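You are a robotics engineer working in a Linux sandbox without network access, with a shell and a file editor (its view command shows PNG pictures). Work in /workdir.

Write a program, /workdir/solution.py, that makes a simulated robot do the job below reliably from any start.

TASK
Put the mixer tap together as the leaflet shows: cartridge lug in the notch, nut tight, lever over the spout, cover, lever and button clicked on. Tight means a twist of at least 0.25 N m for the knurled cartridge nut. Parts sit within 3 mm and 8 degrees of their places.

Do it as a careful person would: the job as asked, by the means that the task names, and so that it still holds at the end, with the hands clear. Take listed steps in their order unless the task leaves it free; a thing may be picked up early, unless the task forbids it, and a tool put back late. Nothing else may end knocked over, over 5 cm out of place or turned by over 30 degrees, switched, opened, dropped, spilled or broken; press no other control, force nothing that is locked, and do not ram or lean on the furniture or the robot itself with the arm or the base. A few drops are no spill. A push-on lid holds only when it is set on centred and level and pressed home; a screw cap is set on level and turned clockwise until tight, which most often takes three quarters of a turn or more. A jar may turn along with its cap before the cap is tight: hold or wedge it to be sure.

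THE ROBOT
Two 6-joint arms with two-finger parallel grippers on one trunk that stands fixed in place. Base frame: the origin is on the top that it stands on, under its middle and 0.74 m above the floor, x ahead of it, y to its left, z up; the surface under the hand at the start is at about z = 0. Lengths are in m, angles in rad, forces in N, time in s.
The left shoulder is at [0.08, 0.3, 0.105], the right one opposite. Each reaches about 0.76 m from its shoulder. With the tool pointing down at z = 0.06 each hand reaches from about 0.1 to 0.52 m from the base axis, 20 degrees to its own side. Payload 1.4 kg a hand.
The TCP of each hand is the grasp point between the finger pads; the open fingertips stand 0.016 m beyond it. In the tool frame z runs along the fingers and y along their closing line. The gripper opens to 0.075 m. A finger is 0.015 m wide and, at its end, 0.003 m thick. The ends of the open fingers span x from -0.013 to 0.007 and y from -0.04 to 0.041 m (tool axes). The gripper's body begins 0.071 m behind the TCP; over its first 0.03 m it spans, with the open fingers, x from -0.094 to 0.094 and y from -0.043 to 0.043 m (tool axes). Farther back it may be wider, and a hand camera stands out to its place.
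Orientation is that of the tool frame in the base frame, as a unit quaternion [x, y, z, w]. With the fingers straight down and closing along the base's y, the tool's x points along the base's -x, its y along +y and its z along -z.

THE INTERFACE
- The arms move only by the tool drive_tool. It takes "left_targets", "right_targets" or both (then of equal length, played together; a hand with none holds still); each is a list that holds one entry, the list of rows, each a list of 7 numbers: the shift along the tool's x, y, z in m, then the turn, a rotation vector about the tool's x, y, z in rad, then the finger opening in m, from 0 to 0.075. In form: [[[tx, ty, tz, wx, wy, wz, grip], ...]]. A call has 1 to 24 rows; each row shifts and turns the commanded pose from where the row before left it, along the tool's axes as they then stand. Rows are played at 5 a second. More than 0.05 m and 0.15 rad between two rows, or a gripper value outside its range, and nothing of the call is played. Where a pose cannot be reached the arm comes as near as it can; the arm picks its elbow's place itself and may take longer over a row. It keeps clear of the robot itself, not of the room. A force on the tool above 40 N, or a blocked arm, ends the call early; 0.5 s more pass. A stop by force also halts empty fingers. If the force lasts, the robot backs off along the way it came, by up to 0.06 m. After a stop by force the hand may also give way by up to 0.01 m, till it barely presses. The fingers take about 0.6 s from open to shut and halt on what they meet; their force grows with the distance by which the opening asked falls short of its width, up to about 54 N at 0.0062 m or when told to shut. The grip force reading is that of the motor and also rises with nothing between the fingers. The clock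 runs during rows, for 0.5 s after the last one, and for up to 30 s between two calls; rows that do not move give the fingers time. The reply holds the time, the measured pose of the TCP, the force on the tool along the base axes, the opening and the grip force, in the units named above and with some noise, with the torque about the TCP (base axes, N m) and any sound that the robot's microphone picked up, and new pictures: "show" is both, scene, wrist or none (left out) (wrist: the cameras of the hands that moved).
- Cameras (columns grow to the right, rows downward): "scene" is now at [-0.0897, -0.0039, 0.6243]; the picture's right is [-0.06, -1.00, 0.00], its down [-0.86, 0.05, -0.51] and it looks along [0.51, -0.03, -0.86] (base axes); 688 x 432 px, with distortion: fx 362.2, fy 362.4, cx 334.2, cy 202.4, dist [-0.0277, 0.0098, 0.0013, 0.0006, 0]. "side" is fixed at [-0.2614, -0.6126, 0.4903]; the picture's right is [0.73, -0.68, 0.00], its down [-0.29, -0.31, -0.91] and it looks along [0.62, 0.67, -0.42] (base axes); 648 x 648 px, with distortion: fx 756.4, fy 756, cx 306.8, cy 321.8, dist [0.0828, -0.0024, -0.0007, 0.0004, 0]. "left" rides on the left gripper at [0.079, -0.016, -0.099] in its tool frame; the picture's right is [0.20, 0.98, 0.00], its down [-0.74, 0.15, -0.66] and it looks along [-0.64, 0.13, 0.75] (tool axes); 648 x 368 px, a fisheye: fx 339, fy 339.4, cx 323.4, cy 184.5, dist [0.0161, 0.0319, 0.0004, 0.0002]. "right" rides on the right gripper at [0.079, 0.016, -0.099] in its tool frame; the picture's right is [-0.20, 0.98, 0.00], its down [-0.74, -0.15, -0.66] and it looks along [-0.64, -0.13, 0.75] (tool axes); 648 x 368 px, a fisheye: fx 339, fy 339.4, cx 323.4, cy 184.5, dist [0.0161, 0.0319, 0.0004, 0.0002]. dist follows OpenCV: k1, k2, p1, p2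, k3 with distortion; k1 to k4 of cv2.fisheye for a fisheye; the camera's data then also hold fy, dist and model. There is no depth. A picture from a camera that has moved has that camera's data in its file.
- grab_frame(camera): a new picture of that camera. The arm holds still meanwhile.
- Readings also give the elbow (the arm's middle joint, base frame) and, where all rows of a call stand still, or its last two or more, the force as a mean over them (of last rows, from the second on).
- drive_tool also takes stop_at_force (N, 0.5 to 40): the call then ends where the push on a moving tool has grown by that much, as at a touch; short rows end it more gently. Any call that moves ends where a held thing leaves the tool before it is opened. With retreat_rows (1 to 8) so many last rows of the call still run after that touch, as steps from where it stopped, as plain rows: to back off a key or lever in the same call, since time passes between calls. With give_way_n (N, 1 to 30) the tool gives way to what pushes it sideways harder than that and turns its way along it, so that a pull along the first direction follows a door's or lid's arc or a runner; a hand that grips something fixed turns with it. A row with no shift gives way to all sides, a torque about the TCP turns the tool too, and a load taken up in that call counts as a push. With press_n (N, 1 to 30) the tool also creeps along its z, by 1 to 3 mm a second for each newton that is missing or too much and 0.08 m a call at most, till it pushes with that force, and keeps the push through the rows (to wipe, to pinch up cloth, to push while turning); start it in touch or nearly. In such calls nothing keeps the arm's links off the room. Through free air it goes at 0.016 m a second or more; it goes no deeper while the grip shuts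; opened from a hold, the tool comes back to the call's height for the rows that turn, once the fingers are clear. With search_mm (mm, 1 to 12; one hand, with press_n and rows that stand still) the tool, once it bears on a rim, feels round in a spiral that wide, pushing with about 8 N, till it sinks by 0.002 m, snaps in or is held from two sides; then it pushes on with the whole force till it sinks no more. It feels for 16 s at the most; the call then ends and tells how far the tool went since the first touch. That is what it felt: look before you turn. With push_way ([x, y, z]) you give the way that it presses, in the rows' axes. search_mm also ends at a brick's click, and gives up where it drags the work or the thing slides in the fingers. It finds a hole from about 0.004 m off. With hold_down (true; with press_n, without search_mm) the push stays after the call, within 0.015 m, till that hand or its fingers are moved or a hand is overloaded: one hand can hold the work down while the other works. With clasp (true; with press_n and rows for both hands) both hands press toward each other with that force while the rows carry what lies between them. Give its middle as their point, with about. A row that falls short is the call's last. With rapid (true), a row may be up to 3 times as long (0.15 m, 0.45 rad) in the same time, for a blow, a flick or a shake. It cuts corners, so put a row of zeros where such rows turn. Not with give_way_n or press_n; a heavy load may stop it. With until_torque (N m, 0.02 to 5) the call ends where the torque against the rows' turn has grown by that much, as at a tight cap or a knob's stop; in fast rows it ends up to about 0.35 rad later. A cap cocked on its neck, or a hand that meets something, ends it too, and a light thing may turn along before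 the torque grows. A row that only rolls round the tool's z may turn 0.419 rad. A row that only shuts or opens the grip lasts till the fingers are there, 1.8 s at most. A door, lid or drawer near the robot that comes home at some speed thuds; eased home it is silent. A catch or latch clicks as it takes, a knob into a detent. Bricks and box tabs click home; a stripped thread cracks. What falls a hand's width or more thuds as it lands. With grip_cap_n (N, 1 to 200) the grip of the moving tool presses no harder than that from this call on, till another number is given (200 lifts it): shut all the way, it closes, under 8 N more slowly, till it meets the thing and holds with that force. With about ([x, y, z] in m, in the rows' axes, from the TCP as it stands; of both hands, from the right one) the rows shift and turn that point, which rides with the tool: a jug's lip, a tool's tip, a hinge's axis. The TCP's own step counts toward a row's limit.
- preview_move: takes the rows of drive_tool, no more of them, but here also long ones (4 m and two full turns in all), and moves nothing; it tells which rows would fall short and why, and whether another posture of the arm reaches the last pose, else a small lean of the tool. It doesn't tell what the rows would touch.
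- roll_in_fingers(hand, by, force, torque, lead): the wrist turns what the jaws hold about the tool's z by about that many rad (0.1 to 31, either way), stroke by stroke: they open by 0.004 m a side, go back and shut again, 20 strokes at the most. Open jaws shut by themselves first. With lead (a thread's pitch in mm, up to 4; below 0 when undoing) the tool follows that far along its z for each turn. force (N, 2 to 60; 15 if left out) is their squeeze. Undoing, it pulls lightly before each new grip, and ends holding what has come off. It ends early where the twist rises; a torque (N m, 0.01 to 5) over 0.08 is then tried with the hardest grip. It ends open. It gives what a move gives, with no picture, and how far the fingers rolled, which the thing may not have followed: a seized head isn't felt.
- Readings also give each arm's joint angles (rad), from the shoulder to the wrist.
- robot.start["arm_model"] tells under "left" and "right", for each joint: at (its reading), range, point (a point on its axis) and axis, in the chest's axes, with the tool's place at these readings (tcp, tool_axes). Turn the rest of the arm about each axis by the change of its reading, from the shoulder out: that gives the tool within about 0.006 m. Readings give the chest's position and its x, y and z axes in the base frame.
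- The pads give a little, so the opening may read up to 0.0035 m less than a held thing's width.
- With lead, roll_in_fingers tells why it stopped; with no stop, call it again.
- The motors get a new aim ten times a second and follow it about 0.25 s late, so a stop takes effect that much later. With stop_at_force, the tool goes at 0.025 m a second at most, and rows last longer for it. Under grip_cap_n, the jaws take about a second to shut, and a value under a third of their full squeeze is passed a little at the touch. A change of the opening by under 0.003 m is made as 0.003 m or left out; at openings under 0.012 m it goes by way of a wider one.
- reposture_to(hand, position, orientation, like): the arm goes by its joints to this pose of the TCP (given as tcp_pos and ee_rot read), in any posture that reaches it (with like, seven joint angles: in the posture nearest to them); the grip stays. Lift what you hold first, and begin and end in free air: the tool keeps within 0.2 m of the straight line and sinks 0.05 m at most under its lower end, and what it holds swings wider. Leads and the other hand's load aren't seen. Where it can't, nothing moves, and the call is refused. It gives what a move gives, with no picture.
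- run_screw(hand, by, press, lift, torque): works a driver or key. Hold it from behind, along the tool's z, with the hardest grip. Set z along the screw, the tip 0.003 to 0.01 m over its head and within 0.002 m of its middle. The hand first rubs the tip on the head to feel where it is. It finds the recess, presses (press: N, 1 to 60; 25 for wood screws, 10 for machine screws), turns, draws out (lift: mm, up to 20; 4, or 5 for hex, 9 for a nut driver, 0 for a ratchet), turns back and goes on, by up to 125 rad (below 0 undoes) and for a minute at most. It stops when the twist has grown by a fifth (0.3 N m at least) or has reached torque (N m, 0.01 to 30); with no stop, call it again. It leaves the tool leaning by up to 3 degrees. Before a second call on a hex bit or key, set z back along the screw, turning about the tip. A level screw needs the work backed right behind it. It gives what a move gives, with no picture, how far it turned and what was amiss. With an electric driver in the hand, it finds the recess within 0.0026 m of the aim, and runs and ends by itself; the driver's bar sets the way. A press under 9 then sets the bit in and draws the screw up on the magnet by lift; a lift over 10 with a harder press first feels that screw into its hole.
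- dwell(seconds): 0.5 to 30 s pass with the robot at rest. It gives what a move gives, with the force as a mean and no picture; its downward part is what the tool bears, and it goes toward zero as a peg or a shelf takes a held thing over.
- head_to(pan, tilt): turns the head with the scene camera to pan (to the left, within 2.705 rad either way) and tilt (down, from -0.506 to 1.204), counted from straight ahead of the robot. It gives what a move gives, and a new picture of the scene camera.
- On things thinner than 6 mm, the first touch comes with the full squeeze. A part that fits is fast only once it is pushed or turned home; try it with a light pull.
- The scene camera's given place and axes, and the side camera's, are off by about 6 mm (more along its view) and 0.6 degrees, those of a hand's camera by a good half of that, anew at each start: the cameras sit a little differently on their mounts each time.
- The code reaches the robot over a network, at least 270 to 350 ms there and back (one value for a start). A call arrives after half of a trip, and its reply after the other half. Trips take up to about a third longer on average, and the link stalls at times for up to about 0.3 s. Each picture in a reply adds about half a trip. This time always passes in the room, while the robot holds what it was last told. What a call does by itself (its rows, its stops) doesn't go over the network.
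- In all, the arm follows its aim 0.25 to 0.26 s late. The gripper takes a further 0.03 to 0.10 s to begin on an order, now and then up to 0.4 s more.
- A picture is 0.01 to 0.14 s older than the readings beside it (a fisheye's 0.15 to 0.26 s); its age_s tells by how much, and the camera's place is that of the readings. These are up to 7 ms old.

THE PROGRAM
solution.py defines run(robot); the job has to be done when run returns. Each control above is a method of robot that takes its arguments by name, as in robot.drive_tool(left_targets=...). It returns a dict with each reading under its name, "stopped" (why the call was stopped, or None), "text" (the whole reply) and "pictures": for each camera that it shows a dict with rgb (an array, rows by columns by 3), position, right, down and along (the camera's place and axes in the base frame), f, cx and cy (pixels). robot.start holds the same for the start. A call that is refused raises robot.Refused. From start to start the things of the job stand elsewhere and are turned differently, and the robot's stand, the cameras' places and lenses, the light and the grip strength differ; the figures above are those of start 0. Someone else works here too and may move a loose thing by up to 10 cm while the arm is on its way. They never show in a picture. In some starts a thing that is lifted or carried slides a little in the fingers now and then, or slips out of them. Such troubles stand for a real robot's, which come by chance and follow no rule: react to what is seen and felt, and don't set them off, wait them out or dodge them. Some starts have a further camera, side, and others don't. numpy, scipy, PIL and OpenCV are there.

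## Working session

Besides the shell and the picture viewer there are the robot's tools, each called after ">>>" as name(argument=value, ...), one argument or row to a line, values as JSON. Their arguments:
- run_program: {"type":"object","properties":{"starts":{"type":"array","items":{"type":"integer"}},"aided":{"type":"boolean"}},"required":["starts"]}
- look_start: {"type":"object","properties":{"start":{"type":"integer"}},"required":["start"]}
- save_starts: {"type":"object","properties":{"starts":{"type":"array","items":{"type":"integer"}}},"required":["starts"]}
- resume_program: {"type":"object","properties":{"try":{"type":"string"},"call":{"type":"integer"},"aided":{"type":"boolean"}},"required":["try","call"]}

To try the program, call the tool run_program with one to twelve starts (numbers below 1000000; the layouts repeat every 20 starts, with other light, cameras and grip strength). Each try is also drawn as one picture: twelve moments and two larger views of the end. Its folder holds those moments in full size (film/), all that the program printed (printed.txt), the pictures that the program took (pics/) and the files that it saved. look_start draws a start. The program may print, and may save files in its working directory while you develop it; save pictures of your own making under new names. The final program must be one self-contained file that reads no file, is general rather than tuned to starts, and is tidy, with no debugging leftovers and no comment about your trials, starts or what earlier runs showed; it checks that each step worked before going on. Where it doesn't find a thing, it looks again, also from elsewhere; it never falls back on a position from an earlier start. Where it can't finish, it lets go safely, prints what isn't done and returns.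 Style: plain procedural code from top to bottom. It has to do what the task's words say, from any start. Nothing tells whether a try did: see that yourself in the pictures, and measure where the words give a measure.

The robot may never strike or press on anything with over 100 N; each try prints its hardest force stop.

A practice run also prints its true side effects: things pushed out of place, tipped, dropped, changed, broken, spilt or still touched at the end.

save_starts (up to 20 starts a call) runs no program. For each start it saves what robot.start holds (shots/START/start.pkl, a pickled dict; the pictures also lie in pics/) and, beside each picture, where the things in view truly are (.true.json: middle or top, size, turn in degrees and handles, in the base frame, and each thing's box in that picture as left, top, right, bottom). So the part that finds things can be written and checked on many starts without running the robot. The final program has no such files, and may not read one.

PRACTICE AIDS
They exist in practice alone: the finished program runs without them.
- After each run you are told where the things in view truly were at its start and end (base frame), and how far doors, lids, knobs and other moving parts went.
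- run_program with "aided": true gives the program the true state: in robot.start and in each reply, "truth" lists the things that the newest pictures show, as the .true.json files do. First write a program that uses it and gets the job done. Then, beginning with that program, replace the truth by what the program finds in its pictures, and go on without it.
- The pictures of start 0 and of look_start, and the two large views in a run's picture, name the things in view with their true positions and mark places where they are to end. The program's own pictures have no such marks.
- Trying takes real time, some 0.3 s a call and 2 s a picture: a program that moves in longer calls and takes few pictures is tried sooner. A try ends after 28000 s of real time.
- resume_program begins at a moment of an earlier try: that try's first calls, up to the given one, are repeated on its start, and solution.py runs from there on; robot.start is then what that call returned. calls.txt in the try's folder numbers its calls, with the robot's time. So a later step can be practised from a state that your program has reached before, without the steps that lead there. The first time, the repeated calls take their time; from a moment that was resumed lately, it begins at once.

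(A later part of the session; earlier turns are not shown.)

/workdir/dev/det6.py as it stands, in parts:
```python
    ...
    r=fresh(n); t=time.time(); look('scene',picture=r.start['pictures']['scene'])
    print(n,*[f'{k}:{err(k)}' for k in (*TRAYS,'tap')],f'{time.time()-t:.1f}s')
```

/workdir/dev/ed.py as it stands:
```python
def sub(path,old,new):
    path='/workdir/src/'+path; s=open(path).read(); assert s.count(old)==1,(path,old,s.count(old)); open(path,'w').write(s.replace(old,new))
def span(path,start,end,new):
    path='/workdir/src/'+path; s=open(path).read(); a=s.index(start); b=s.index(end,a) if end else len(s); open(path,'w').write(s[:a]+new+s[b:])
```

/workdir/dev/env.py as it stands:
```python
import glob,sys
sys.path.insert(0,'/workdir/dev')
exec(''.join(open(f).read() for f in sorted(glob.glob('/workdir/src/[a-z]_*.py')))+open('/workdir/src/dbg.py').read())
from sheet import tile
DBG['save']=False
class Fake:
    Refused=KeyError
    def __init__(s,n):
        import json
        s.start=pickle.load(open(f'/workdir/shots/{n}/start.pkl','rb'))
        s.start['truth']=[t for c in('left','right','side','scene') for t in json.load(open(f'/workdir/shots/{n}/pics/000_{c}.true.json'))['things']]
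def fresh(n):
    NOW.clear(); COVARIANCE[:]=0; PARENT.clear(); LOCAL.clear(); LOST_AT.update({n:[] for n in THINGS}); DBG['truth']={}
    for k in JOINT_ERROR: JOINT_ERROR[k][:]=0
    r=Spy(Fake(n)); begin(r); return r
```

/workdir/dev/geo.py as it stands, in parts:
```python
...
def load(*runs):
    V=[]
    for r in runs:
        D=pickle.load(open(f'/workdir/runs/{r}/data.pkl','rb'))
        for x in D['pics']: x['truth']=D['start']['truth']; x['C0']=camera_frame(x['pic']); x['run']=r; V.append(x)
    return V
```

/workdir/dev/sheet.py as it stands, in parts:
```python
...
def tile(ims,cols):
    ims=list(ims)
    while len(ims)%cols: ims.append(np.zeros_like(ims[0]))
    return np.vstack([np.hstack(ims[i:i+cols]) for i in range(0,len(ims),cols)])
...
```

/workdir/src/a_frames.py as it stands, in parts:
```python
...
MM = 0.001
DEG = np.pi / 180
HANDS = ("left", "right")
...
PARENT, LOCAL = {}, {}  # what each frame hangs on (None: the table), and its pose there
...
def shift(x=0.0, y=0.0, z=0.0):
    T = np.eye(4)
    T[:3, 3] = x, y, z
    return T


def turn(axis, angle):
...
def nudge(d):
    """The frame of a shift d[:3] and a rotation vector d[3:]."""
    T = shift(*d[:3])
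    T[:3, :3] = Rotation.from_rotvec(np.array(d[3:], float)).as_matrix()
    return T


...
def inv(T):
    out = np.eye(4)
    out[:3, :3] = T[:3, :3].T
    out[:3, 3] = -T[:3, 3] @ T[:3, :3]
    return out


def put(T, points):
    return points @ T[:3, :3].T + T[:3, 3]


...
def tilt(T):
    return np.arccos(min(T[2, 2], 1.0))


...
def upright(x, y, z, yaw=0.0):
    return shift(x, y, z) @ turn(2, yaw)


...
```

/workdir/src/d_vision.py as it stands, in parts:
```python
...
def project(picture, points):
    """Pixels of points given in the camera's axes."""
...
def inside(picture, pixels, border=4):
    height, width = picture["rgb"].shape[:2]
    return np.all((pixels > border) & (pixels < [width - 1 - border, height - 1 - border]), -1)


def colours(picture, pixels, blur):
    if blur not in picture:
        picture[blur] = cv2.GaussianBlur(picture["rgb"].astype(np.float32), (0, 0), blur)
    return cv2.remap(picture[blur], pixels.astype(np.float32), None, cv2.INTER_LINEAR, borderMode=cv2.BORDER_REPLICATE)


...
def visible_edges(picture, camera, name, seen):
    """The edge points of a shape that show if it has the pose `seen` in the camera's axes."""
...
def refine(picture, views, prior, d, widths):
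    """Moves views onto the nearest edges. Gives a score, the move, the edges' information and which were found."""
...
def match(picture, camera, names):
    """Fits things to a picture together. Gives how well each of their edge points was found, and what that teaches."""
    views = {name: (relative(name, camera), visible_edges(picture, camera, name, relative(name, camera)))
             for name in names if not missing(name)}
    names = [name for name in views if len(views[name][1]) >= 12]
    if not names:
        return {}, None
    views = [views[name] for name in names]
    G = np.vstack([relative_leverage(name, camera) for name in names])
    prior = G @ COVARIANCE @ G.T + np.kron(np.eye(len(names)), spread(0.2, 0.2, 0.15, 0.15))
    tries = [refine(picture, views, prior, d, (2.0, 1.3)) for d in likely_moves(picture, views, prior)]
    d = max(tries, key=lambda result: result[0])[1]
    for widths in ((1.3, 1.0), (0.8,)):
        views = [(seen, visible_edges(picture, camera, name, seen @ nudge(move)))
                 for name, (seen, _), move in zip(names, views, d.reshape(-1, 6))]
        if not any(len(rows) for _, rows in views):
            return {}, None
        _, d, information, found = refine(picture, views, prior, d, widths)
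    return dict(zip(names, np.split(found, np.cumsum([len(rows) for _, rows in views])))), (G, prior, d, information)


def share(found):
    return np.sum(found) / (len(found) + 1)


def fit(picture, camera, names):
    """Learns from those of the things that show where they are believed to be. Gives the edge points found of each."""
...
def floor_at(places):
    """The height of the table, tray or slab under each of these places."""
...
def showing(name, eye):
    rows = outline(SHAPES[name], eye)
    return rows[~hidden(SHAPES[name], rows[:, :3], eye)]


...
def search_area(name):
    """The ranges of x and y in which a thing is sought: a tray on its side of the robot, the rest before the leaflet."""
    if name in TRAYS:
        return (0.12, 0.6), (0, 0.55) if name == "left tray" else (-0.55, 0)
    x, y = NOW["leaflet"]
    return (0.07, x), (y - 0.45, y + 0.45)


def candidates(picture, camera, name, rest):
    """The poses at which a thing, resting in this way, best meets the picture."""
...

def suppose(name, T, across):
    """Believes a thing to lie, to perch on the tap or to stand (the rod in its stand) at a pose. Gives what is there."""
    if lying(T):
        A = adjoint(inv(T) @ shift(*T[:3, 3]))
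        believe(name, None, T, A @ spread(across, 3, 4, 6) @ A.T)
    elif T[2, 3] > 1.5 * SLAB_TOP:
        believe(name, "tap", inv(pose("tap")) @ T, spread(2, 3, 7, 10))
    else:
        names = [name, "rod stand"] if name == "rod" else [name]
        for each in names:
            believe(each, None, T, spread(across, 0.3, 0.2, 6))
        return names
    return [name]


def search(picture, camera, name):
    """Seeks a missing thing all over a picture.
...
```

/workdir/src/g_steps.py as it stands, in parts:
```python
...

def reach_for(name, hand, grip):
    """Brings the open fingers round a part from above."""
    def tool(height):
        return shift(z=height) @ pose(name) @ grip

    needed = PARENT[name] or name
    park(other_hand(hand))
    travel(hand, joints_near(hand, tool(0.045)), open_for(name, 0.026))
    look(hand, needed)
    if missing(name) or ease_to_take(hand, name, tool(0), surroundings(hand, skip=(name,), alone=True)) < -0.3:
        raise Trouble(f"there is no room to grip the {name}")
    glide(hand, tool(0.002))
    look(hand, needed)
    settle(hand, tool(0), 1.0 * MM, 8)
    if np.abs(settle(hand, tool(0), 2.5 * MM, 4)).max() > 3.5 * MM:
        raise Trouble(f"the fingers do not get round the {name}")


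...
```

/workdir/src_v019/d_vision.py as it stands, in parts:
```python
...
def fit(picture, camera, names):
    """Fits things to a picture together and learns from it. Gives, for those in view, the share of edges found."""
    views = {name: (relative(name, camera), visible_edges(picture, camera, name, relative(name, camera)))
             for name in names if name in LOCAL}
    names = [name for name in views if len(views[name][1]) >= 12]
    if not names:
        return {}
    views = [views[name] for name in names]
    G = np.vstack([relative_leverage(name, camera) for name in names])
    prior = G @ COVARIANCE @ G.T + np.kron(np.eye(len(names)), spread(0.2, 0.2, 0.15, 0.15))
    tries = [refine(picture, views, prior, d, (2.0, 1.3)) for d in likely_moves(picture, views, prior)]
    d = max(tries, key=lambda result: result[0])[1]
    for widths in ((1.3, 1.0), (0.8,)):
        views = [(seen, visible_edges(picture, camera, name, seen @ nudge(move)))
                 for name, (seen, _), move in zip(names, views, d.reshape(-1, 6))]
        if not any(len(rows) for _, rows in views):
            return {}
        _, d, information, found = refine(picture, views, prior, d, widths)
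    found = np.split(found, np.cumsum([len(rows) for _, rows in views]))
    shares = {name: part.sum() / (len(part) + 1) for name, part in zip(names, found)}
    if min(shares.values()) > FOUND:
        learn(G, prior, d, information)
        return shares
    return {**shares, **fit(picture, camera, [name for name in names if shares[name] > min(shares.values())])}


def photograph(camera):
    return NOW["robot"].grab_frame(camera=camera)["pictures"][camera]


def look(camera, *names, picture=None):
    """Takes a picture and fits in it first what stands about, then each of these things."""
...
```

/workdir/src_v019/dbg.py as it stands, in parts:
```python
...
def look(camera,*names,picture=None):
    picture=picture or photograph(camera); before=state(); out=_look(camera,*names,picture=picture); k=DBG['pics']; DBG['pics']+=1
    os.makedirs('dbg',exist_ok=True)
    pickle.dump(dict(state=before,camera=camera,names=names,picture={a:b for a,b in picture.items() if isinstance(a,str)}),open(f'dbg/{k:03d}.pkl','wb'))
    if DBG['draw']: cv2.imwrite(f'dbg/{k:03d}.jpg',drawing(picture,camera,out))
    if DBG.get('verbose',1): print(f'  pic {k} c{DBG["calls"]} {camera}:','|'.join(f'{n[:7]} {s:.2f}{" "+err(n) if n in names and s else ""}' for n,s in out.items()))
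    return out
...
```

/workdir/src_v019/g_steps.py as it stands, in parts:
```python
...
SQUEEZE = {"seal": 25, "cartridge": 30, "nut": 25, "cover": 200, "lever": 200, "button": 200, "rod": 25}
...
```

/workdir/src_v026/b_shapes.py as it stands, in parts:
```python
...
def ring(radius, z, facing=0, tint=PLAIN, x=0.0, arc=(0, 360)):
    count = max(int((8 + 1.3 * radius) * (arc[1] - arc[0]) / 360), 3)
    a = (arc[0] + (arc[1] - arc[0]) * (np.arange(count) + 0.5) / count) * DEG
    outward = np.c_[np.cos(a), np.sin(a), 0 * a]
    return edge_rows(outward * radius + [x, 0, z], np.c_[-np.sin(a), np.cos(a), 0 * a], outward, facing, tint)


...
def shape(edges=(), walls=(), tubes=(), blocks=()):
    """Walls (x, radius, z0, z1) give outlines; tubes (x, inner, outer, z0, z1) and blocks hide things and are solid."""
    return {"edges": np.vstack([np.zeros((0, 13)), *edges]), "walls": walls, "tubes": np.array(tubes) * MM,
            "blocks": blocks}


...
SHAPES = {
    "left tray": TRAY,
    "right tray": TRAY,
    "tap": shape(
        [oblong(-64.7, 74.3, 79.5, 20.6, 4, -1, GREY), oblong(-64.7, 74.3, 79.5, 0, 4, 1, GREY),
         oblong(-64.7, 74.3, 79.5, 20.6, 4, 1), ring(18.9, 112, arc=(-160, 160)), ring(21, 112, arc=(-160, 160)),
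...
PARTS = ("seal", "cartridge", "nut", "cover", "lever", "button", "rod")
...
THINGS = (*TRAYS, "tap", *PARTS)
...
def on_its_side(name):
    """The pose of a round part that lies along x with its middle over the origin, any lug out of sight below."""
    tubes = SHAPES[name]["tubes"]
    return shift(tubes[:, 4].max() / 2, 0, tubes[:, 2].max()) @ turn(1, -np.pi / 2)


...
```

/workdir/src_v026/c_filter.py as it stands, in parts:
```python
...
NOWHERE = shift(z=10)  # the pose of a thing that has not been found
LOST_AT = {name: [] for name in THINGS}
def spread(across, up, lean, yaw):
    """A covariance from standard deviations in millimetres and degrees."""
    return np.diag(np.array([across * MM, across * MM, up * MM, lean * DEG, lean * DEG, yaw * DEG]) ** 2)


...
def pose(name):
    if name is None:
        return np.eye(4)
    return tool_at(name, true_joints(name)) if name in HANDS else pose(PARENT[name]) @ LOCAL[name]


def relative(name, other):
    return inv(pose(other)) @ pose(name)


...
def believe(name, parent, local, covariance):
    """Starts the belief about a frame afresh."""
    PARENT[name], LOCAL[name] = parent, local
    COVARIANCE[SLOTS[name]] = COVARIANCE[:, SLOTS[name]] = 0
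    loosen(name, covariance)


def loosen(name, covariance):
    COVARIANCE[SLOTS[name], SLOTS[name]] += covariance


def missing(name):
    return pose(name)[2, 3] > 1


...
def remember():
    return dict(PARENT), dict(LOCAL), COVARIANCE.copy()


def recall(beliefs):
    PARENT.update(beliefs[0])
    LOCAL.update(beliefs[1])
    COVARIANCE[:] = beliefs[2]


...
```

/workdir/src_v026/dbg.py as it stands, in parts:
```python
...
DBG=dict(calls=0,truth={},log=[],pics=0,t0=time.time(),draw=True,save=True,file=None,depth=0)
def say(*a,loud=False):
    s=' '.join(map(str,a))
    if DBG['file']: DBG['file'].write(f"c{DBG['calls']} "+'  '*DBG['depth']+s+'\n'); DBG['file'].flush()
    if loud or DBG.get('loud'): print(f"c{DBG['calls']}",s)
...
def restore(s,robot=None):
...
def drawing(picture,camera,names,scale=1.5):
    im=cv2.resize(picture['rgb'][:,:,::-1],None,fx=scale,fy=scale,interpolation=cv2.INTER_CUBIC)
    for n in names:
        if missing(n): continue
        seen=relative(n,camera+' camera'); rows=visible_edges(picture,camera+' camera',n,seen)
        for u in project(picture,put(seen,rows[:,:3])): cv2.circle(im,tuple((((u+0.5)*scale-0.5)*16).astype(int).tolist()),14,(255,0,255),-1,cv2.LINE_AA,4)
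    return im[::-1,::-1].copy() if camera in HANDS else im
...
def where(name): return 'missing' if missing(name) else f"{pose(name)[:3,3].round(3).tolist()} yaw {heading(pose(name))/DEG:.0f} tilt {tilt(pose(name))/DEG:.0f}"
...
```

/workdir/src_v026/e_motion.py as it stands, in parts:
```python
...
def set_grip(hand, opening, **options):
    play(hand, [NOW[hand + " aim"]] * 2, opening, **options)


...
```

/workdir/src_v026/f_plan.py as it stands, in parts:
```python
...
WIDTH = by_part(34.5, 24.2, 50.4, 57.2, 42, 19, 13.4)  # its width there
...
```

```bash
cd /workdir; cat > dev/blade1.py <<'E'
exec(open("/workdir/dev/env.py").read())
R=np.random.default_rng(0); out=[]
def parts(pic,cam):
    found,lesson=match(pic,cam,['lever'])
    if not lesson: return None
    G,prior,d,_=lesson; seen=relative('lever',cam)@nudge(d); rows=visible_edges(pic,cam,'lever',seen)
    if len(rows)<12: return None
    f=refine(pic,[(relative('lever',cam),rows)],prior,d,(0.8,))[3]; far=np.hypot(rows[:,0],rows[:,1])>0.0215
    return share(f[~far]),(~far).sum(),share(f[far]),far.sum()
for run in sys.argv[1:]:
    for f in sorted(glob.glob(f'/workdir/runs/{run}/dbg/*.pkl')):
        p=pickle.load(open(f,'rb')); restore(p['state']); pic=p['picture']; cam=p['camera']+' camera'
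        if missing('lever'): continue
        try: look(p['camera'],None,pic)
        except Trouble: pass
        if missing('lever'): continue
        a=parts(pic,cam)
        if a is None: continue
        LOCAL['lever']=LOCAL['lever']@turn(2,R.choice([-1,1])*R.uniform(12,90)*DEG); b=parts(pic,cam)
        out.append((run,f[-7:-4],p['camera'],PARENT['lever'],a,b))
pickle.dump(out,open(f'/tmp/blade_{sys.argv[1]}.pkl','wb'))
E
sed -i 's/^def say(\*a,loud=False):/def say(*a,loud=False):\n    if DBG.get("mute"): return/' src/dbg.py; sed -i 's/^R=np.random.default_rng(0); out=\[\]/R=np.random.default_rng(0); out=[]; DBG["mute"]=1; search=lambda *a:None/' dev/blade1.py
(python3 dev/blade1.py 027_start101 027_start102 027_start103 027_start104 027_start105 027_start106 026_start57 026_start44 026_start46 & python3 dev/blade1.py 027_start107 027_start108 027_start109 027_start110 027_start111 026_start3 026_start16 026_start47 026_start51; wait)
python3 - <<'E'
import pickle,glob,numpy as np
o=sum([pickle.load(open(f,'rb')) for f in glob.glob('/tmp/blade_*.pkl')],[])
q=lambda x:np.percentile(x,[0,1,5,25,50,75,95,99,100]).round(2).tolist()
for kind in ('scene','table','held','tap'):
    s=[x for x in o if (x[2]=='scene')==(kind=='scene') and (kind=='scene' or {'table':x[3] is None,'held':x[3] in('left','right'),'tap':x[3]=='tap'}[kind])]
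    a=np.array([x[4] for x in s]); b=np.array([x[5] for x in s if x[5]])
    print(kind,len(s),'hub',q(a[a[:,1]>12,0]),'n',q(a[:,1])); print('   blade',q(a[a[:,3]>=12,2]),'n',q(a[:,3])); print('   wrong',q(b[b[:,3]>=12,2]))
print([(x[0][4:],x[1],x[2][0],x[3],np.round(x[4],2).tolist()) for x in o if x[4][3]>=12 and x[4][2]<0.42][:40])
E
```

```text
scene 158 hub [0.53, 0.54, 0.64, 0.71, 0.73, 0.75, 0.78, 0.79, 0.8] n [0.0, 7.98, 30.55, 83.5, 94.0, 95.0, 96.0, 100.43, 101.0]
   blade [0.31, 0.32, 0.61, 0.76, 0.81, 0.82, 0.83, 0.84, 0.84] n [0.0, 0.0, 5.85, 45.0, 45.0, 45.0, 45.0, 45.0, 45.0]
   wrong [0.04, 0.06, 0.07, 0.17, 0.23, 0.33, 0.41, 0.52, 0.64]
table 349 hub [0.23, 0.28, 0.52, 0.65, 0.7, 0.73, 0.77, 0.78, 0.8] n [0.0, 0.0, 5.0, 82.0, 94.0, 97.0, 100.0, 100.0, 100.0]
   blade [0.16, 0.16, 0.5, 0.64, 0.71, 0.75, 0.78, 0.8, 0.81] n [0.0, 0.0, 0.0, 26.0, 41.0, 45.0, 45.0, 45.0, 45.0]
   wrong [0.01, 0.02, 0.05, 0.13, 0.19, 0.28, 0.5, 0.68, 0.78]
held 72 hub [0.43, 0.45, 0.61, 0.68, 0.71, 0.74, 0.77, 0.79, 0.79] n [39.0, 43.97, 63.0, 66.75, 71.0, 77.0, 81.0, 83.0, 83.0]
   blade [0.54, 0.54, 0.58, 0.64, 0.68, 0.71, 0.78, 0.8, 0.8] n [8.0, 8.0, 8.0, 30.0, 37.0, 45.0, 45.0, 45.0, 45.0]
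   wrong [0.02, 0.03, 0.07, 0.11, 0.15, 0.21, 0.3, 0.37, 0.48]
tap 181 hub [0.58, 0.61, 0.64, 0.69, 0.72, 0.73, 0.76, 0.78, 0.78] n [0.0, 12.0, 23.0, 44.0, 60.0, 76.0, 99.0, 100.0, 100.0]
   blade [0.41, 0.44, 0.52, 0.63, 0.68, 0.73, 0.78, 0.8, 0.8] n [0.0, 0.0, 0.0, 3.0, 17.0, 30.0, 45.0, 45.0, 45.0]
   wrong [0.02, 0.04, 0.09, 0.15, 0.2, 0.29, 0.5, 0.69, 0.81]
[('start101', '072', 'l', 'tap', [0.73, 21.0, 0.41, 12.0]), ('start103', '005', 'r', None, [0.77, 96.0, 0.39, 45.0]), ('start57', '005', 'r', None, [0.67, 96.0, 0.16, 45.0]), ('start57', '006', 'r', None, [0.73, 96.0, 0.16, 32.0]), ('start57', '008', 'r', None, [0.65, 95.0, 0.17, 45.0]), ('start57', '015', 's', None, [0.73, 96.0, 0.32, 45.0]), ('start57', '024', 's', None, [0.72, 96.0, 0.33, 45.0]), ('start57', '028', 'l', None, [0.66, 96.0, 0.36, 26.0]), ('start57', '030', 'l', None, [0.66, 94.0, 0.42, 45.0]), ('start57', '031', 'l', None, [0.65, 89.0, 0.33, 15.0]), ('start57', '032', 's', None, [0.73, 97.0, 0.31, 45.0]), ('start57', '043', 's', None, [0.73, 97.0, 0.37, 45.0]), ('start57', '044', 'r', None, [0.65, 100.0, 0.16, 45.0]), ('start57', '045', 'r', None, [0.65, 94.0, 0.28, 43.0]), ('start57', '046', 'r', None, [0.63, 100.0, 0.16, 45.0]), ('start57', '051', 's', None, [0.73, 97.0, 0.34, 45.0]), ('start57', '053', 'r', None, [0.54, 86.0, 0.16, 25.0])]
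```

```bash
cd /workdir; python3 - <<'E'
import sys; sys.path.insert(0,'dev')
from ed import *
sub('d_vision.py','''    return dict(zip(names, np.split(found, np.cumsum([len(rows) for _, rows in views])))), (G, prior, d, information)


def share(found):
    return np.sum(found) / (len(found) + 1)
''','''    found = np.split(found, np.cumsum([len(rows) for _, rows in views]))
    return {name: credit(name, rows, each) for name, (_, rows), each in zip(names, views, found)}, (G, prior, d, information)


def share(found):
    return np.sum(found) / (len(found) + 1)


def credit(name, rows, found):
    """The lever's hub fits at any turn, so its edges count for little more than those of its blade."""
    blade = found[np.hypot(rows[:, 0], rows[:, 1]) > 0.0215]
    return found * min(1, (share(blade) + 0.1) / (share(found) + 1e-9)) if name == "lever" and len(blade) >= 10 else found
''')
E
cat > dev/re1.py <<'E'
# replay the looks of a run from picture a to b with the present code (arm readings from the saved states)
exec(open("/workdir/dev/env.py").read())
run,a,b=sys.argv[1],int(sys.argv[2]),int(sys.argv[3]); DBG['loud']=len(sys.argv)>4
for k in range(a,b+1):
    p=pickle.load(open(f'/workdir/runs/{run}/dbg/{k:03d}.pkl','rb')); restore(p['state']); DBG['pics']=k
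    try: look(p['camera'],p['needed'],p['picture'])
    except Trouble as e: print(k,'Trouble',e)
E
python3 dev/re1.py 027_start100 2 8 1 | cut -c1-200;  python3 dev/re1.py 027_start100 53 55 1 | cut -c1-200; python3 dev/re1.py 026_start57 4 8 1 | cut -c1-200
```

```text
c8 found cover [0.345, -0.218, 0.005] yaw 103 tilt 0 
c8 pic 2 left 3.9s: left tr 0.83/32|right t 0.85/63|tap 0.76/255|seal 0.77/50|cartrid 0.81/127|nut 0.65/18
c11 pic 3 left 1.1s: left tr 0.75/66|tap 0.78/45|seal 0.77/26|cartrid 0.75/121|nut 0.81/51
c15 LOSE lever [0.251, -0.224, 0.005] yaw -139 tilt 0 pic 4
c15 found lever [0.251, -0.225, 0.005] yaw 179 tilt 0 
c15 found button [0.211, -0.305, 0.005] yaw -26 tilt 0 
c15 pic 4 right 3.1s: right t 0.83/58|tap 0.67/19|cover 0.81/147|lever 0.28/127
c18 pic 5 right 1.3s: left tr 0.80/50|right t 0.83/31|tap 0.73/260|nut 0.72/76|lever 0.08/13
c20 LOSE lever [0.25, -0.225, 0.005] yaw -139 tilt 0 pic 6
c20 found lever [0.25, -0.225, 0.005] yaw 179 tilt 0 
c20 found rod [0.36, -0.305, 0.005] yaw 136 tilt 0 
c20 pic 6 right 2.7s: right t 0.84/62|cover 0.78/128|lever 0.18/129|button 0.77/64
c21 LOSE lever [0.25, -0.225, 0.005] yaw -139 tilt 0 pic 7
c21 pic 7 scene 0.4s: left tr 0.83/81|right t 0.82/50|tap 0.77/312|seal 0.77/50|cartrid 0.76/121|nut 0.83/76|cover 0.80/144|lever 0.31/140|button 0.74/54
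c24 pic 8 left 0.2s: left tr 0.73/56|tap 0.74/91|seal 0.81/50|cartrid 0.82/86|nut 0.83/40
c343 LOSE lever [0.25, -0.225, 0.005] yaw -139 tilt 0 pic 53
c343 pic 53 scene 0.3s: left tr 0.82/81|right t 0.75/43|tap 0.76/189|cartrid 0.78/35|cover 0.74/94|lever 0.31/113
c345 LOSE lever [0.25, -0.225, 0.005] yaw -139 tilt 0 pic 54
c345 pic 54 right 1.7s: 
54 Trouble the lever is not where it was
c347 LOSE lever [0.251, -0.225, 0.005] yaw -139 tilt 0 pic 55
c347 found lever [0.251, -0.225, 0.005] yaw -180 tilt 0 
c347 pic 55 right 2.0s: 
55 Trouble the lever is not where it was
c13 found lever [0.303, -0.274, 0.005] yaw 175 tilt 0  e[ 3.   0.7 -0. ] y-5 t0/0
c13 found button [0.264, -0.353, 0.005] yaw 28 tilt 0  e[ 3.6  1.9 -0. ] t0/0
c13 pic 4 right 2.8s: right t 0.80/65|tap 0.69/70|cover 0.71/133
c17 LOSE lever [0.302, -0.275, 0.005] yaw 166 tilt 0 pic 5
c17 found lever [0.302, -0.274, 0.005] yaw -179 tilt 0  e[ 2.2  0.6 -0.1] y1 t0/0
c17 pic 5 right 3.2s: left tr 0.83/32|right t 0.77/39|tap 0.66/258|nut 0.75/61|lever 0.26/141|button 0.68/65
c19 LOSE lever [0.301, -0.275, 0.005] yaw 166 tilt 0 pic 6
c19 pic 6 right 2.6s: right t 0.82/65|tap 0.61/106|cover 0.76/136|lever 0.24/128|button 0.73/64
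c20 pic 7 scene 0.2s: left tr 0.83/96|right t 0.82/80|tap 0.79/270|seal 0.74/50|cartrid 0.75/117|nut 0.82/76|cover 0.77/141|lever 0.57/141|button 0.70/65
c22 LOSE lever [0.301, -0.275, 0.005] yaw 166 tilt 0 pic 8
c22 found lever [0.3, -0.275, 0.005] yaw -179 tilt 0  e[ 0.9 -0.3 -0.1] y1 t0/0
c22 found rod [0.41, -0.355, 0.005] yaw 145 tilt 0  e[ 0.5  0.1 -0. ] t0/0
c22 pic 8 right 2.9s: right t 0.82/72|tap 0.76/110|cover 0.76/54|lever 0.26/140|button 0.76/65
```

```bash
cd /workdir; python3 - <<'E'
import sys; sys.path.insert(0,'dev')
from ed import *
sub('g_steps.py','''    reach_for(name, hand, grip)
    set_grip(hand, 0, grip_cap_n=float(SQUEEZE[name]))''','''    loosen(name, spread(0, 0, 0, 4))
    reach_for(name, hand, grip)
    set_grip(hand, 0, grip_cap_n=float(SQUEEZE[name]))''')
E
diff src_v026/d_vision.py dev/d_vision_rims.py; cat dev/lie3.py; cat dev/lie2.py | head -30; cat dev/mont.py
```

```text
269a270,281
> def without_rims(picture, camera):
>     """The picture with the long edges of the trays, the slab and the fingers blurred away."""
>     mask = np.zeros(picture["rgb"].shape[:2], np.float32)
>     for name in (*TRAYS, "tap", camera.replace("camera", "fingers")):
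>         points = put(relative(name, camera), SHAPES[name]["edges"][:, :3])
>         for pixel, away in zip(project(picture, points), np.linalg.norm(points, axis=1)):
>             cv2.circle(mask, pixel.astype(int).tolist(), int(picture["f"] * min(0.007 / away, 0.03)), 1, -1)
>     mask = cv2.GaussianBlur(mask, (0, 0), 2)[..., None]
>     rgb = picture["rgb"] * (1 - mask) + cv2.GaussianBlur(picture["rgb"], (0, 0), 8) * mask
>     return {**{key: picture[key] for key in ("f", "fy", "cx", "cy", "dist", "model")}, "rgb": rgb}
> 
> 
294c306
<     if name in PARTS and name not in ("lever", "rod") and LOST_AT[name]:
---
>     if name in PARTS and name != "lever" and LOST_AT[name]:
304c316
<         worth = np.sum(found - 0.45) / whole - (0.16 if likely else 0.25) - 0.02 * in_vain - 0.03 * lying(T)
---
>         worth = np.sum(found - 0.45) / whole - (0.16 if likely else 0.25) - 0.02 * in_vain
exec(open("/workdir/dev/env.py").read())
name='rod'; ims=[]
for s in map(int,sys.argv[1].split(',')):
  for k in range(11,17):
    d=pickle.load(open(f'/workdir/runs/025_start{s}/dbg/{k:03d}.pkl','rb')); restore(d['state']); picture=d['picture']; camera=d['camera']+' camera'
    fit(picture,camera,[n for n in THINGS if PARENT[n] not in HANDS]); beliefs=remember(); tr=DBG['truth']['waste rod']; c=np.array(tr['centre']); line=f'{s} {k}: '
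    picture=without_rims(picture,camera); 
    if k==13: ims.append(picture['rgb'][::-1,::-1,::-1].astype(np.uint8))
    if len(sys.argv)>2: PAINT.pop('rod',0)
    for T in candidates(picture,camera,name,on_its_side(name)):
        names=suppose(name,T,3); f,l=match(picture,camera,names); 
        if l is None: recall(beliefs); continue
        found=f[name]; learn(*l); whole=len(showing(name,relative(camera,name)[:3,3]))
        off=np.linalg.norm((put(pose(name),np.array([0,0,0.048]))-c)[:2])
        line+=f"{'T' if off<0.008 else 'n' if off<0.05 else 'f'} {np.sum(found-0.45)/whole:.2f}"
        if off<0.008:
            radius,height,colour,leeway=(3,88,0,0); pts=put(pose(name),ring(radius,height)[::2,:3])[None]
            seen=np.log(colours(picture,project(picture,put(inv(pose(camera)),pts)),0.7)+12); line+=str(np.median(seen[...,::2]-seen[...,1:2],1)[0])
        line+=' | '; recall(beliefs)
    print(line,flush=True)
cv2.imwrite(f'/workdir/pics/m{sys.argv[1][0]}.png',tile(ims,2))
exec(open("/workdir/dev/env.py").read())
run,name=sys.argv[1],sys.argv[2]
for k in map(int,sys.argv[3].split(',')):
    d=pickle.load(open(f'/workdir/runs/{run}/dbg/{k:03d}.pkl','rb')); restore(d['state']); picture=d['picture']; camera=d['camera']+' camera'
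    fit(picture,camera,[n for n in THINGS if PARENT[n] not in HANDS]); beliefs=remember()
    T0=upright(0.351,0.065,0.005,np.radians(184))@on_its_side(name)
    pl=np.array([[0.351,0.065,0.005,np.radians(184)]]); rest_=on_its_side(name)
    radius,height,colour,leeway=PAINT[name]; pts=placed(put(rest_,ring(radius,height)[::2,:3]),pl)
    seen=np.log(colours(picture,project(picture,put(inv(pose(camera)),pts)),0.7)+12)
    print(k,'paint',np.median(seen[...,::2]-seen[...,1:2],1),painted(picture,camera,name,rest_,pl),'score',place_scores(picture,camera,name,rest_,pl,24,4.0),place_scores(picture,camera,name,rest_,pl,150,2.0))
    for T in [T0]+candidates(picture,camera,name,on_its_side(name)):
        names=suppose(name,T,3); found=np.hstack([[],*match(picture,camera,names)[0].values()]); whole=len(showing(name,relative(camera,name)[:3,3]))
        print('   ',put(T,np.array([0,0,0.029])).round(3).tolist(),round(np.arctan2(T[1,2],T[0,2])/DEG),f'{share(found):.2f} {len(found)}/{whole} worth {np.sum(found-0.45)/whole:.2f}'); recall(beliefs)
import sys,cv2,numpy as np
from sheet import tile
run=sys.argv[1]; ks=[int(k) for k in sys.argv[2].split(',')]; ims=[]
for k in ks:
    im=cv2.imread(f'/workdir/runs/{run}/dbg/{k:03d}.jpg'); h,w=im.shape[:2]; im=im[h-552:,w//2-300:w//2+300] if h==552 else im[:552,w//2-300:w//2+300]
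    im=cv2.resize(im,(480,442),interpolation=cv2.INTER_AREA); cv2.putText(im,str(k),(5,20),0,0.7,(0,255,255),2); ims.append(im)
cv2.imwrite('/workdir/pics/m.png',tile(ims,3))
```

```bash
cd /workdir; cat > dev/drops.py <<'E'
import re,glob,ast
DROPS=[]
for f in sorted(glob.glob('/workdir/runs/02[45]*/log.txt'))+sorted(glob.glob('/workdir/runs/0[3-9]*/log.txt')):
    for l in open(f):
        m=re.search(r'DROPPED (\w+) \S+ (\[.*?\]) (\[.*?\]) tilt (\d+) yaw (\S+) pics (\d+) (\d+)',l)
        if m: DROPS.append(dict(run=f.split('/')[3],name=m[1],centre=ast.literal_eval(m[2]),z=ast.literal_eval(m[3]),tilt=int(m[4]),yaw=float(m[5]),pics=range(int(m[6]),int(m[7])+1)))
E
cat > dev/drop1.py <<'E'
exec(open("/workdir/dev/env.py").read()); from drops import DROPS
ims=[]
for d in DROPS:
    if d['tilt']<5 or d['name']=='seal' or (d['name']=='rod' and len(ims)>9): continue
    p=pickle.load(open(f"/workdir/runs/{d['run']}/dbg/{d['pics'][0]:03d}.pkl",'rb')); restore(p['state']); pic=p['picture']; cam=p['camera']+' camera'
    c=project(pic,put(inv(pose(cam)),np.array(d['centre']))); S=2.2; H,W=pic['rgb'].shape[:2]
    im=drawing(pic,p['camera'],[],S); c=(np.array([W,H])-c)*S; x,y=int(np.clip(c[0]-140,0,W*S-280)),int(np.clip(c[1]-130,0,H*S-260))
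    im=im[y:y+260,x:x+280].copy(); cv2.putText(im,f"{d['run'][9:]} {d['name']} {d['tilt']}",(3,16),0,0.55,(0,255,255),2); ims.append(im)
cv2.imwrite('/workdir/pics/m.png',tile(ims,5))
E
python3 dev/drop1.py
```

```text
(no output)
```

View /workdir/pics/m.png

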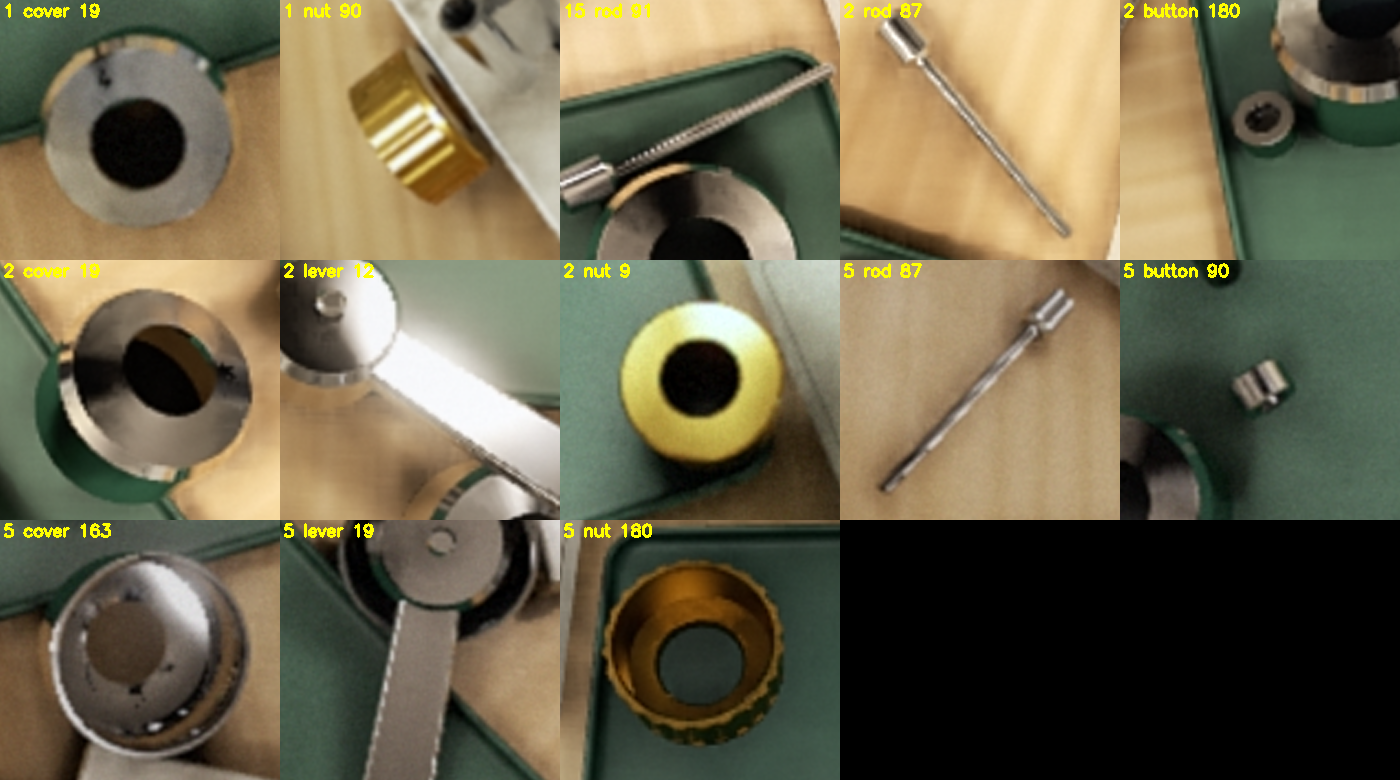

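```bash
cd /workdir; python3 - <<'E'
import sys; sys.path.insert(0,'dev')
from ed import *
sub('d_vision.py','''def suppose(name, T, across):
    """Believes a thing to lie, to perch on the tap or to stand (the rod in its stand) at a pose. Gives what is there."""
''','''def lying_rods(picture, camera):
    """The poses at which a lying rod's silhouette best covers what stands out in a plan view of the table."""
    grid = np.stack(np.meshgrid(*(np.arange(*ends, MM) for ends in search_area("rod")), 0.006, 0), -1)[:, :, 0, 0]
    pixels = project(picture, put(inv(pose(camera)), grid[..., :3]))
    plan = colours(picture, pixels, 0.7).astype(np.uint8)
    odd = np.linalg.norm(plan - cv2.medianBlur(plan, 35).astype(np.float32), axis=2).clip(max=30) * inside(picture, pixels)
    (y, x), options = np.mgrid[-60:61, -60:61], []
    for yaw in np.arange(0, 360, 4) * DEG:
        along, across = x * np.cos(yaw) + y * np.sin(yaw), np.abs(y * np.cos(yaw) - x * np.sin(yaw))
        body, margin = ((np.abs(along) < 48 + more) & (across < np.where(along < more - 32, 6.7, 2.2) + more) for more in (0, 6))
        score = cv2.filter2D(odd, -1, body / body.sum() - (margin ^ body) / (margin ^ body).sum())
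        options.append((score.max(), grid.reshape(-1, 4)[score.argmax()] + [0, 0, 0, yaw]))
    places = np.array([place for _, place in sorted(options, key=lambda option: -option[0])[:8]])
    places[:, 2] = floor_at(places)
    return [upright(*place) @ on_its_side("rod") for place in places]


def suppose(name, T, across):
    """Believes a thing to be at a pose: lying, perched on the tap, standing (the rod in its stand) or tilted on a rim.

    Gives the shapes that are there.
    """
''')
sub('d_vision.py','''    else:
        names = [name, "rod stand"] if name == "rod" else [name]
''','''    elif name in PARTS and name != "rod" and np.ptp(floor_at(put(T, ring(WIDTH[name] / MM / 2 + 10, 0)[:, :3]))):
        believe(name, None, T @ shift(z=0.003), spread(max(across, 7), 4, 10, 6))
    else:
        names = [name, "rod stand"] if name == "rod" else [name]
''')
sub('d_vision.py','''    if name in PARTS and name not in ("lever", "rod") and LOST_AT[name]:
        poses += candidates(picture, camera, name, on_its_side(name))
''','''    if name in PARTS and name != "lever" and LOST_AT[name]:
        poses += lying_rods(picture, camera) if name == "rod" else candidates(picture, camera, name, on_its_side(name))
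''')
E
cat > dev/drop2.py <<'E'
exec(open("/workdir/dev/env.py").read()); from drops import DROPS
DBG['mute']=1; want=sys.argv[1].split(','); ims=[]
for d in DROPS:
    name=d['name']
    if name not in want or (d['tilt']<5 and len(sys.argv)<3): continue
    line=f"{d['run'][4:]} {name} tilt {d['tilt']}: "
    for k in d['pics']:
        p=pickle.load(open(f"/workdir/runs/{d['run']}/dbg/{k:03d}.pkl",'rb')); restore(p['state']); pic=p['picture']; cam=p['camera']+' camera'
        fit(pic,cam,[n for n in THINGS if PARENT[n] not in HANDS]); LOST_AT[name]=[np.array(d['centre'])+[0.03,0.02,0.08]]; believe(name,None,NOWHERE,0); t=time.time()
        search(pic,cam,name); h=SHAPES[name]['tubes'][:,4].max()/2
        if missing(name): line+='none | '
        else:
            e=(put(pose(name),np.array([0.0325*(name=='lever'),0,h]))-d['centre'])/MM; line+=f"{e.round(0).astype(int)} t{tilt(pose(name))/DEG:.0f} s{share(match(pic,cam,[name])[0].get(name,[])):.2f} | "
    print(line,f'{time.time()-t:.1f}s',flush=True)
E
(python3 dev/drop2.py rod > /tmp/a.txt & python3 dev/drop2.py cover,lever,nut,button,seal 1; wait; cat /tmp/a.txt)
```

```text
start1 button tilt 0: [-2  2  3] t92 s0.64 |  0.7s
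start1 cover tilt 19: [ 0 -1 -3] t19 s0.70 |  2.5s
start1 nut tilt 90: [-4 -2 -1] t83 s0.76 |  1.2s
start1 seal tilt 0: [ 1  0 -1] t2 s0.82 |  1.3s
start12 button tilt 0: [0 0 0] t0 s0.65 |  0.8s
start12 nut tilt 0: [0 0 0] t0 s0.74 |  1.6s
start12 seal tilt 180: [-1  1  0] t2 s0.83 |  0.8s
start15 button tilt 0: [ 0 -1  0] t0 s0.79 |  1.0s
start15 cover tilt 0: [ 0 -1  0] t0 s0.76 |  2.3s
start15 nut tilt 0: [-1 -1  0] t0 s0.71 |  1.2s
start15 seal tilt 0: [ 0 -1  0] t2 s0.76 |  1.1s
start2 button tilt 180: none |  0.2s
start2 cover tilt 19: none |  2.6s
start2 lever tilt 12: [ 0 -1 -1] t12 s0.68 |  1.7s
start2 nut tilt 9: [ 1  3 -9] t9 s0.83 |  1.2s
start2 seal tilt 180: [ 1 -1  0] t0 s0.73 |  1.1s
start5 button tilt 90: none |  0.1s
start5 cover tilt 163: [-1  3  2] t9 s0.68 |  2.6s
start5 lever tilt 19: [0 0 2] t15 s0.74 |  2.1s
start5 nut tilt 180: [ 3 -5  6] t19 s0.62 |  1.3s
start5 seal tilt 180: [1 1 0] t0 s0.83 |  1.2s
start8 lever tilt 0: [ 0 -1 -1] t0 s0.71 |  2.4s
start8 nut tilt 0: [ 0  0 -1] t1 s0.82 |  1.2s
start15 rod tilt 91: none | none | [-111   15    2] t88 s0.79 | [-102   19   -6] t94 s0.65 | none | none |  2.1s
start2 rod tilt 87: none | [-10 -48   8] t88 s0.59 | none | [  34 -162    6] t90 s0.77 | none | none |  2.2s
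start5 rod tilt 87: none | [   2 -165   -2] t93 s0.65 | none | [ 0  0 -5] t90 s0.71 | none | none |  1.9s
start8 rod tilt 92: none | none | none | none | [ 96 438 -10] t98 s0.66 | none |  1.9s
```

```bash
cd /workdir; cat > dev/drop3.py <<'E'
exec(open("/workdir/dev/env.py").read()); from drops import DROPS
DBG['mute']=1; ims=[]; name='rod'
for d in DROPS:
    if d['name']!='rod' or d['tilt']<45: continue
    for k in d['pics']:
        p=pickle.load(open(f"/workdir/runs/{d['run']}/dbg/{k:03d}.pkl",'rb')); restore(p['state']); picture=p['picture']; camera=p['camera']+' camera'
        fit(picture,camera,[n for n in THINGS if PARENT[n] not in HANDS]); believe(name,None,NOWHERE,0); beliefs=remember(); line=f"{d['run'][4:]} {k}: "
        im=cv2.resize(picture['rgb'][:,:,::-1],None,fx=0.7,fy=0.7)
        for T in lying_rods(picture,camera):
            off=np.linalg.norm((put(T,np.array([0,0,0.048]))-d['centre'])[:2]); names=suppose(name,T,3); f=match(picture,camera,names)[0].get(name,[]); whole=len(showing(name,relative(camera,name)[:3,3]))
            line+=f"{'T' if off<0.008 else 'n' if off<0.05 else 'f'} {np.sum(np.array(f)-0.45)/whole:.2f} | "; recall(beliefs)
            u=(project(picture,put(inv(pose(camera))@T,np.array([[0,0,0],[0,0,0.096]])))*0.7).astype(int); cv2.line(im,u[0].tolist(),u[1].tolist(),(255,0,255),1); cv2.circle(im,u[1].tolist(),3,(255,0,255),1)
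        print(line); ims.append(im[::-1,::-1])
cv2.imwrite('/workdir/pics/m.png',tile(ims[0:3]+ims[6:9]+ims[12:15]+ims[18:21],3))
E
python3 dev/drop3.py
```

```text
start15 11: f 0.14 | f 0.00 | f 0.09 | f 0.00 | f 0.15 | f 0.00 | f 0.00 | f 0.00 | 
start15 12: n 0.14 | n 0.15 | f 0.13 | f 0.12 | f -0.03 | f -0.07 | f -0.15 | f 0.20 | 
start15 13: f 0.00 | f 0.22 | n 0.06 | f 0.20 | f 0.00 | f 0.20 | f 0.16 | f 0.00 | 
start15 14: f 0.20 | f 0.16 | f 0.14 | f 0.05 | f 0.17 | f 0.17 | f 0.12 | f 0.00 | 
start15 15: f 0.00 | f 0.00 | f 0.00 | f 0.09 | f 0.00 | f 0.00 | n 0.11 | f 0.00 | 
start15 16: f 0.12 | f 0.19 | f 0.00 | f 0.00 | f 0.15 | f 0.15 | f 0.08 | f 0.03 | 
start2 11: f 0.00 | f 0.00 | f 0.00 | f 0.00 | f 0.00 | f 0.00 | f 0.00 | f 0.00 | 
start2 12: f 0.18 | f 0.12 | f 0.17 | f 0.00 | n 0.21 | f 0.15 | f 0.23 | n 0.15 | 
start2 13: f 0.00 | f 0.00 | f -0.03 | f 0.13 | f 0.01 | f 0.00 | f 0.00 | f 0.13 | 
start2 14: f 0.24 | f 0.15 | f 0.08 | f 0.17 | f 0.00 | f 0.00 | f 0.00 | f 0.00 | 
start2 15: f 0.00 | f 0.00 | f 0.07 | f 0.11 | f 0.08 | f 0.03 | f 0.00 | f 0.00 | 
start2 16: f 0.00 | f 0.00 | f 0.00 | f 0.00 | f 0.00 | f 0.00 | f 0.00 | f 0.00 | 
start5 11: f 0.14 | f 0.11 | f 0.00 | f 0.11 | f 0.00 | f 0.00 | f 0.00 | f 0.00 | 
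start5 12: f 0.17 | f 0.16 | f 0.11 | f 0.14 | f 0.20 | f 0.19 | f 0.07 | f 0.05 | 
start5 13: f 0.00 | f 0.00 | f 0.00 | f 0.00 | f 0.00 | f 0.00 | f 0.00 | f 0.00 | 
start5 14: f 0.13 | f 0.00 | f 0.09 | f -0.05 | f 0.15 | f 0.11 | f 0.00 | n 0.18 | 
start5 15: f 0.09 | f 0.13 | f 0.10 | f 0.00 | f 0.00 | f 0.00 | f 0.14 | f 0.00 | 
start5 16: f 0.07 | f 0.00 | f 0.00 | f 0.00 | f 0.14 | f 0.09 | f 0.00 | f 0.00 | 
start8 11: f 0.04 | f 0.17 | f 0.16 | f 0.04 | f 0.07 | f 0.03 | f 0.00 | f 0.02 | 
start8 12: f 0.12 | f 0.13 | f 0.13 | f 0.17 | f 0.13 | f 0.11 | f 0.12 | f -0.00 | 
start8 13: f 0.00 | f 0.15 | f 0.00 | f 0.00 | f 0.06 | f 0.00 | f 0.06 | f 0.00 | 
start8 14: f 0.00 | f 0.00 | f 0.00 | f 0.06 | f 0.00 | f 0.00 | f 0.00 | f 0.00 | 
start8 15: f 0.23 | f 0.15 | f 0.23 | f 0.23 | f 0.16 | f 0.09 | f 0.19 | f 0.00 | 
start8 16: f 0.00 | f 0.00 | f 0.03 | f 0.11 | f 0.00 | f 0.19 | f 0.00 | f 0.17 | 
```

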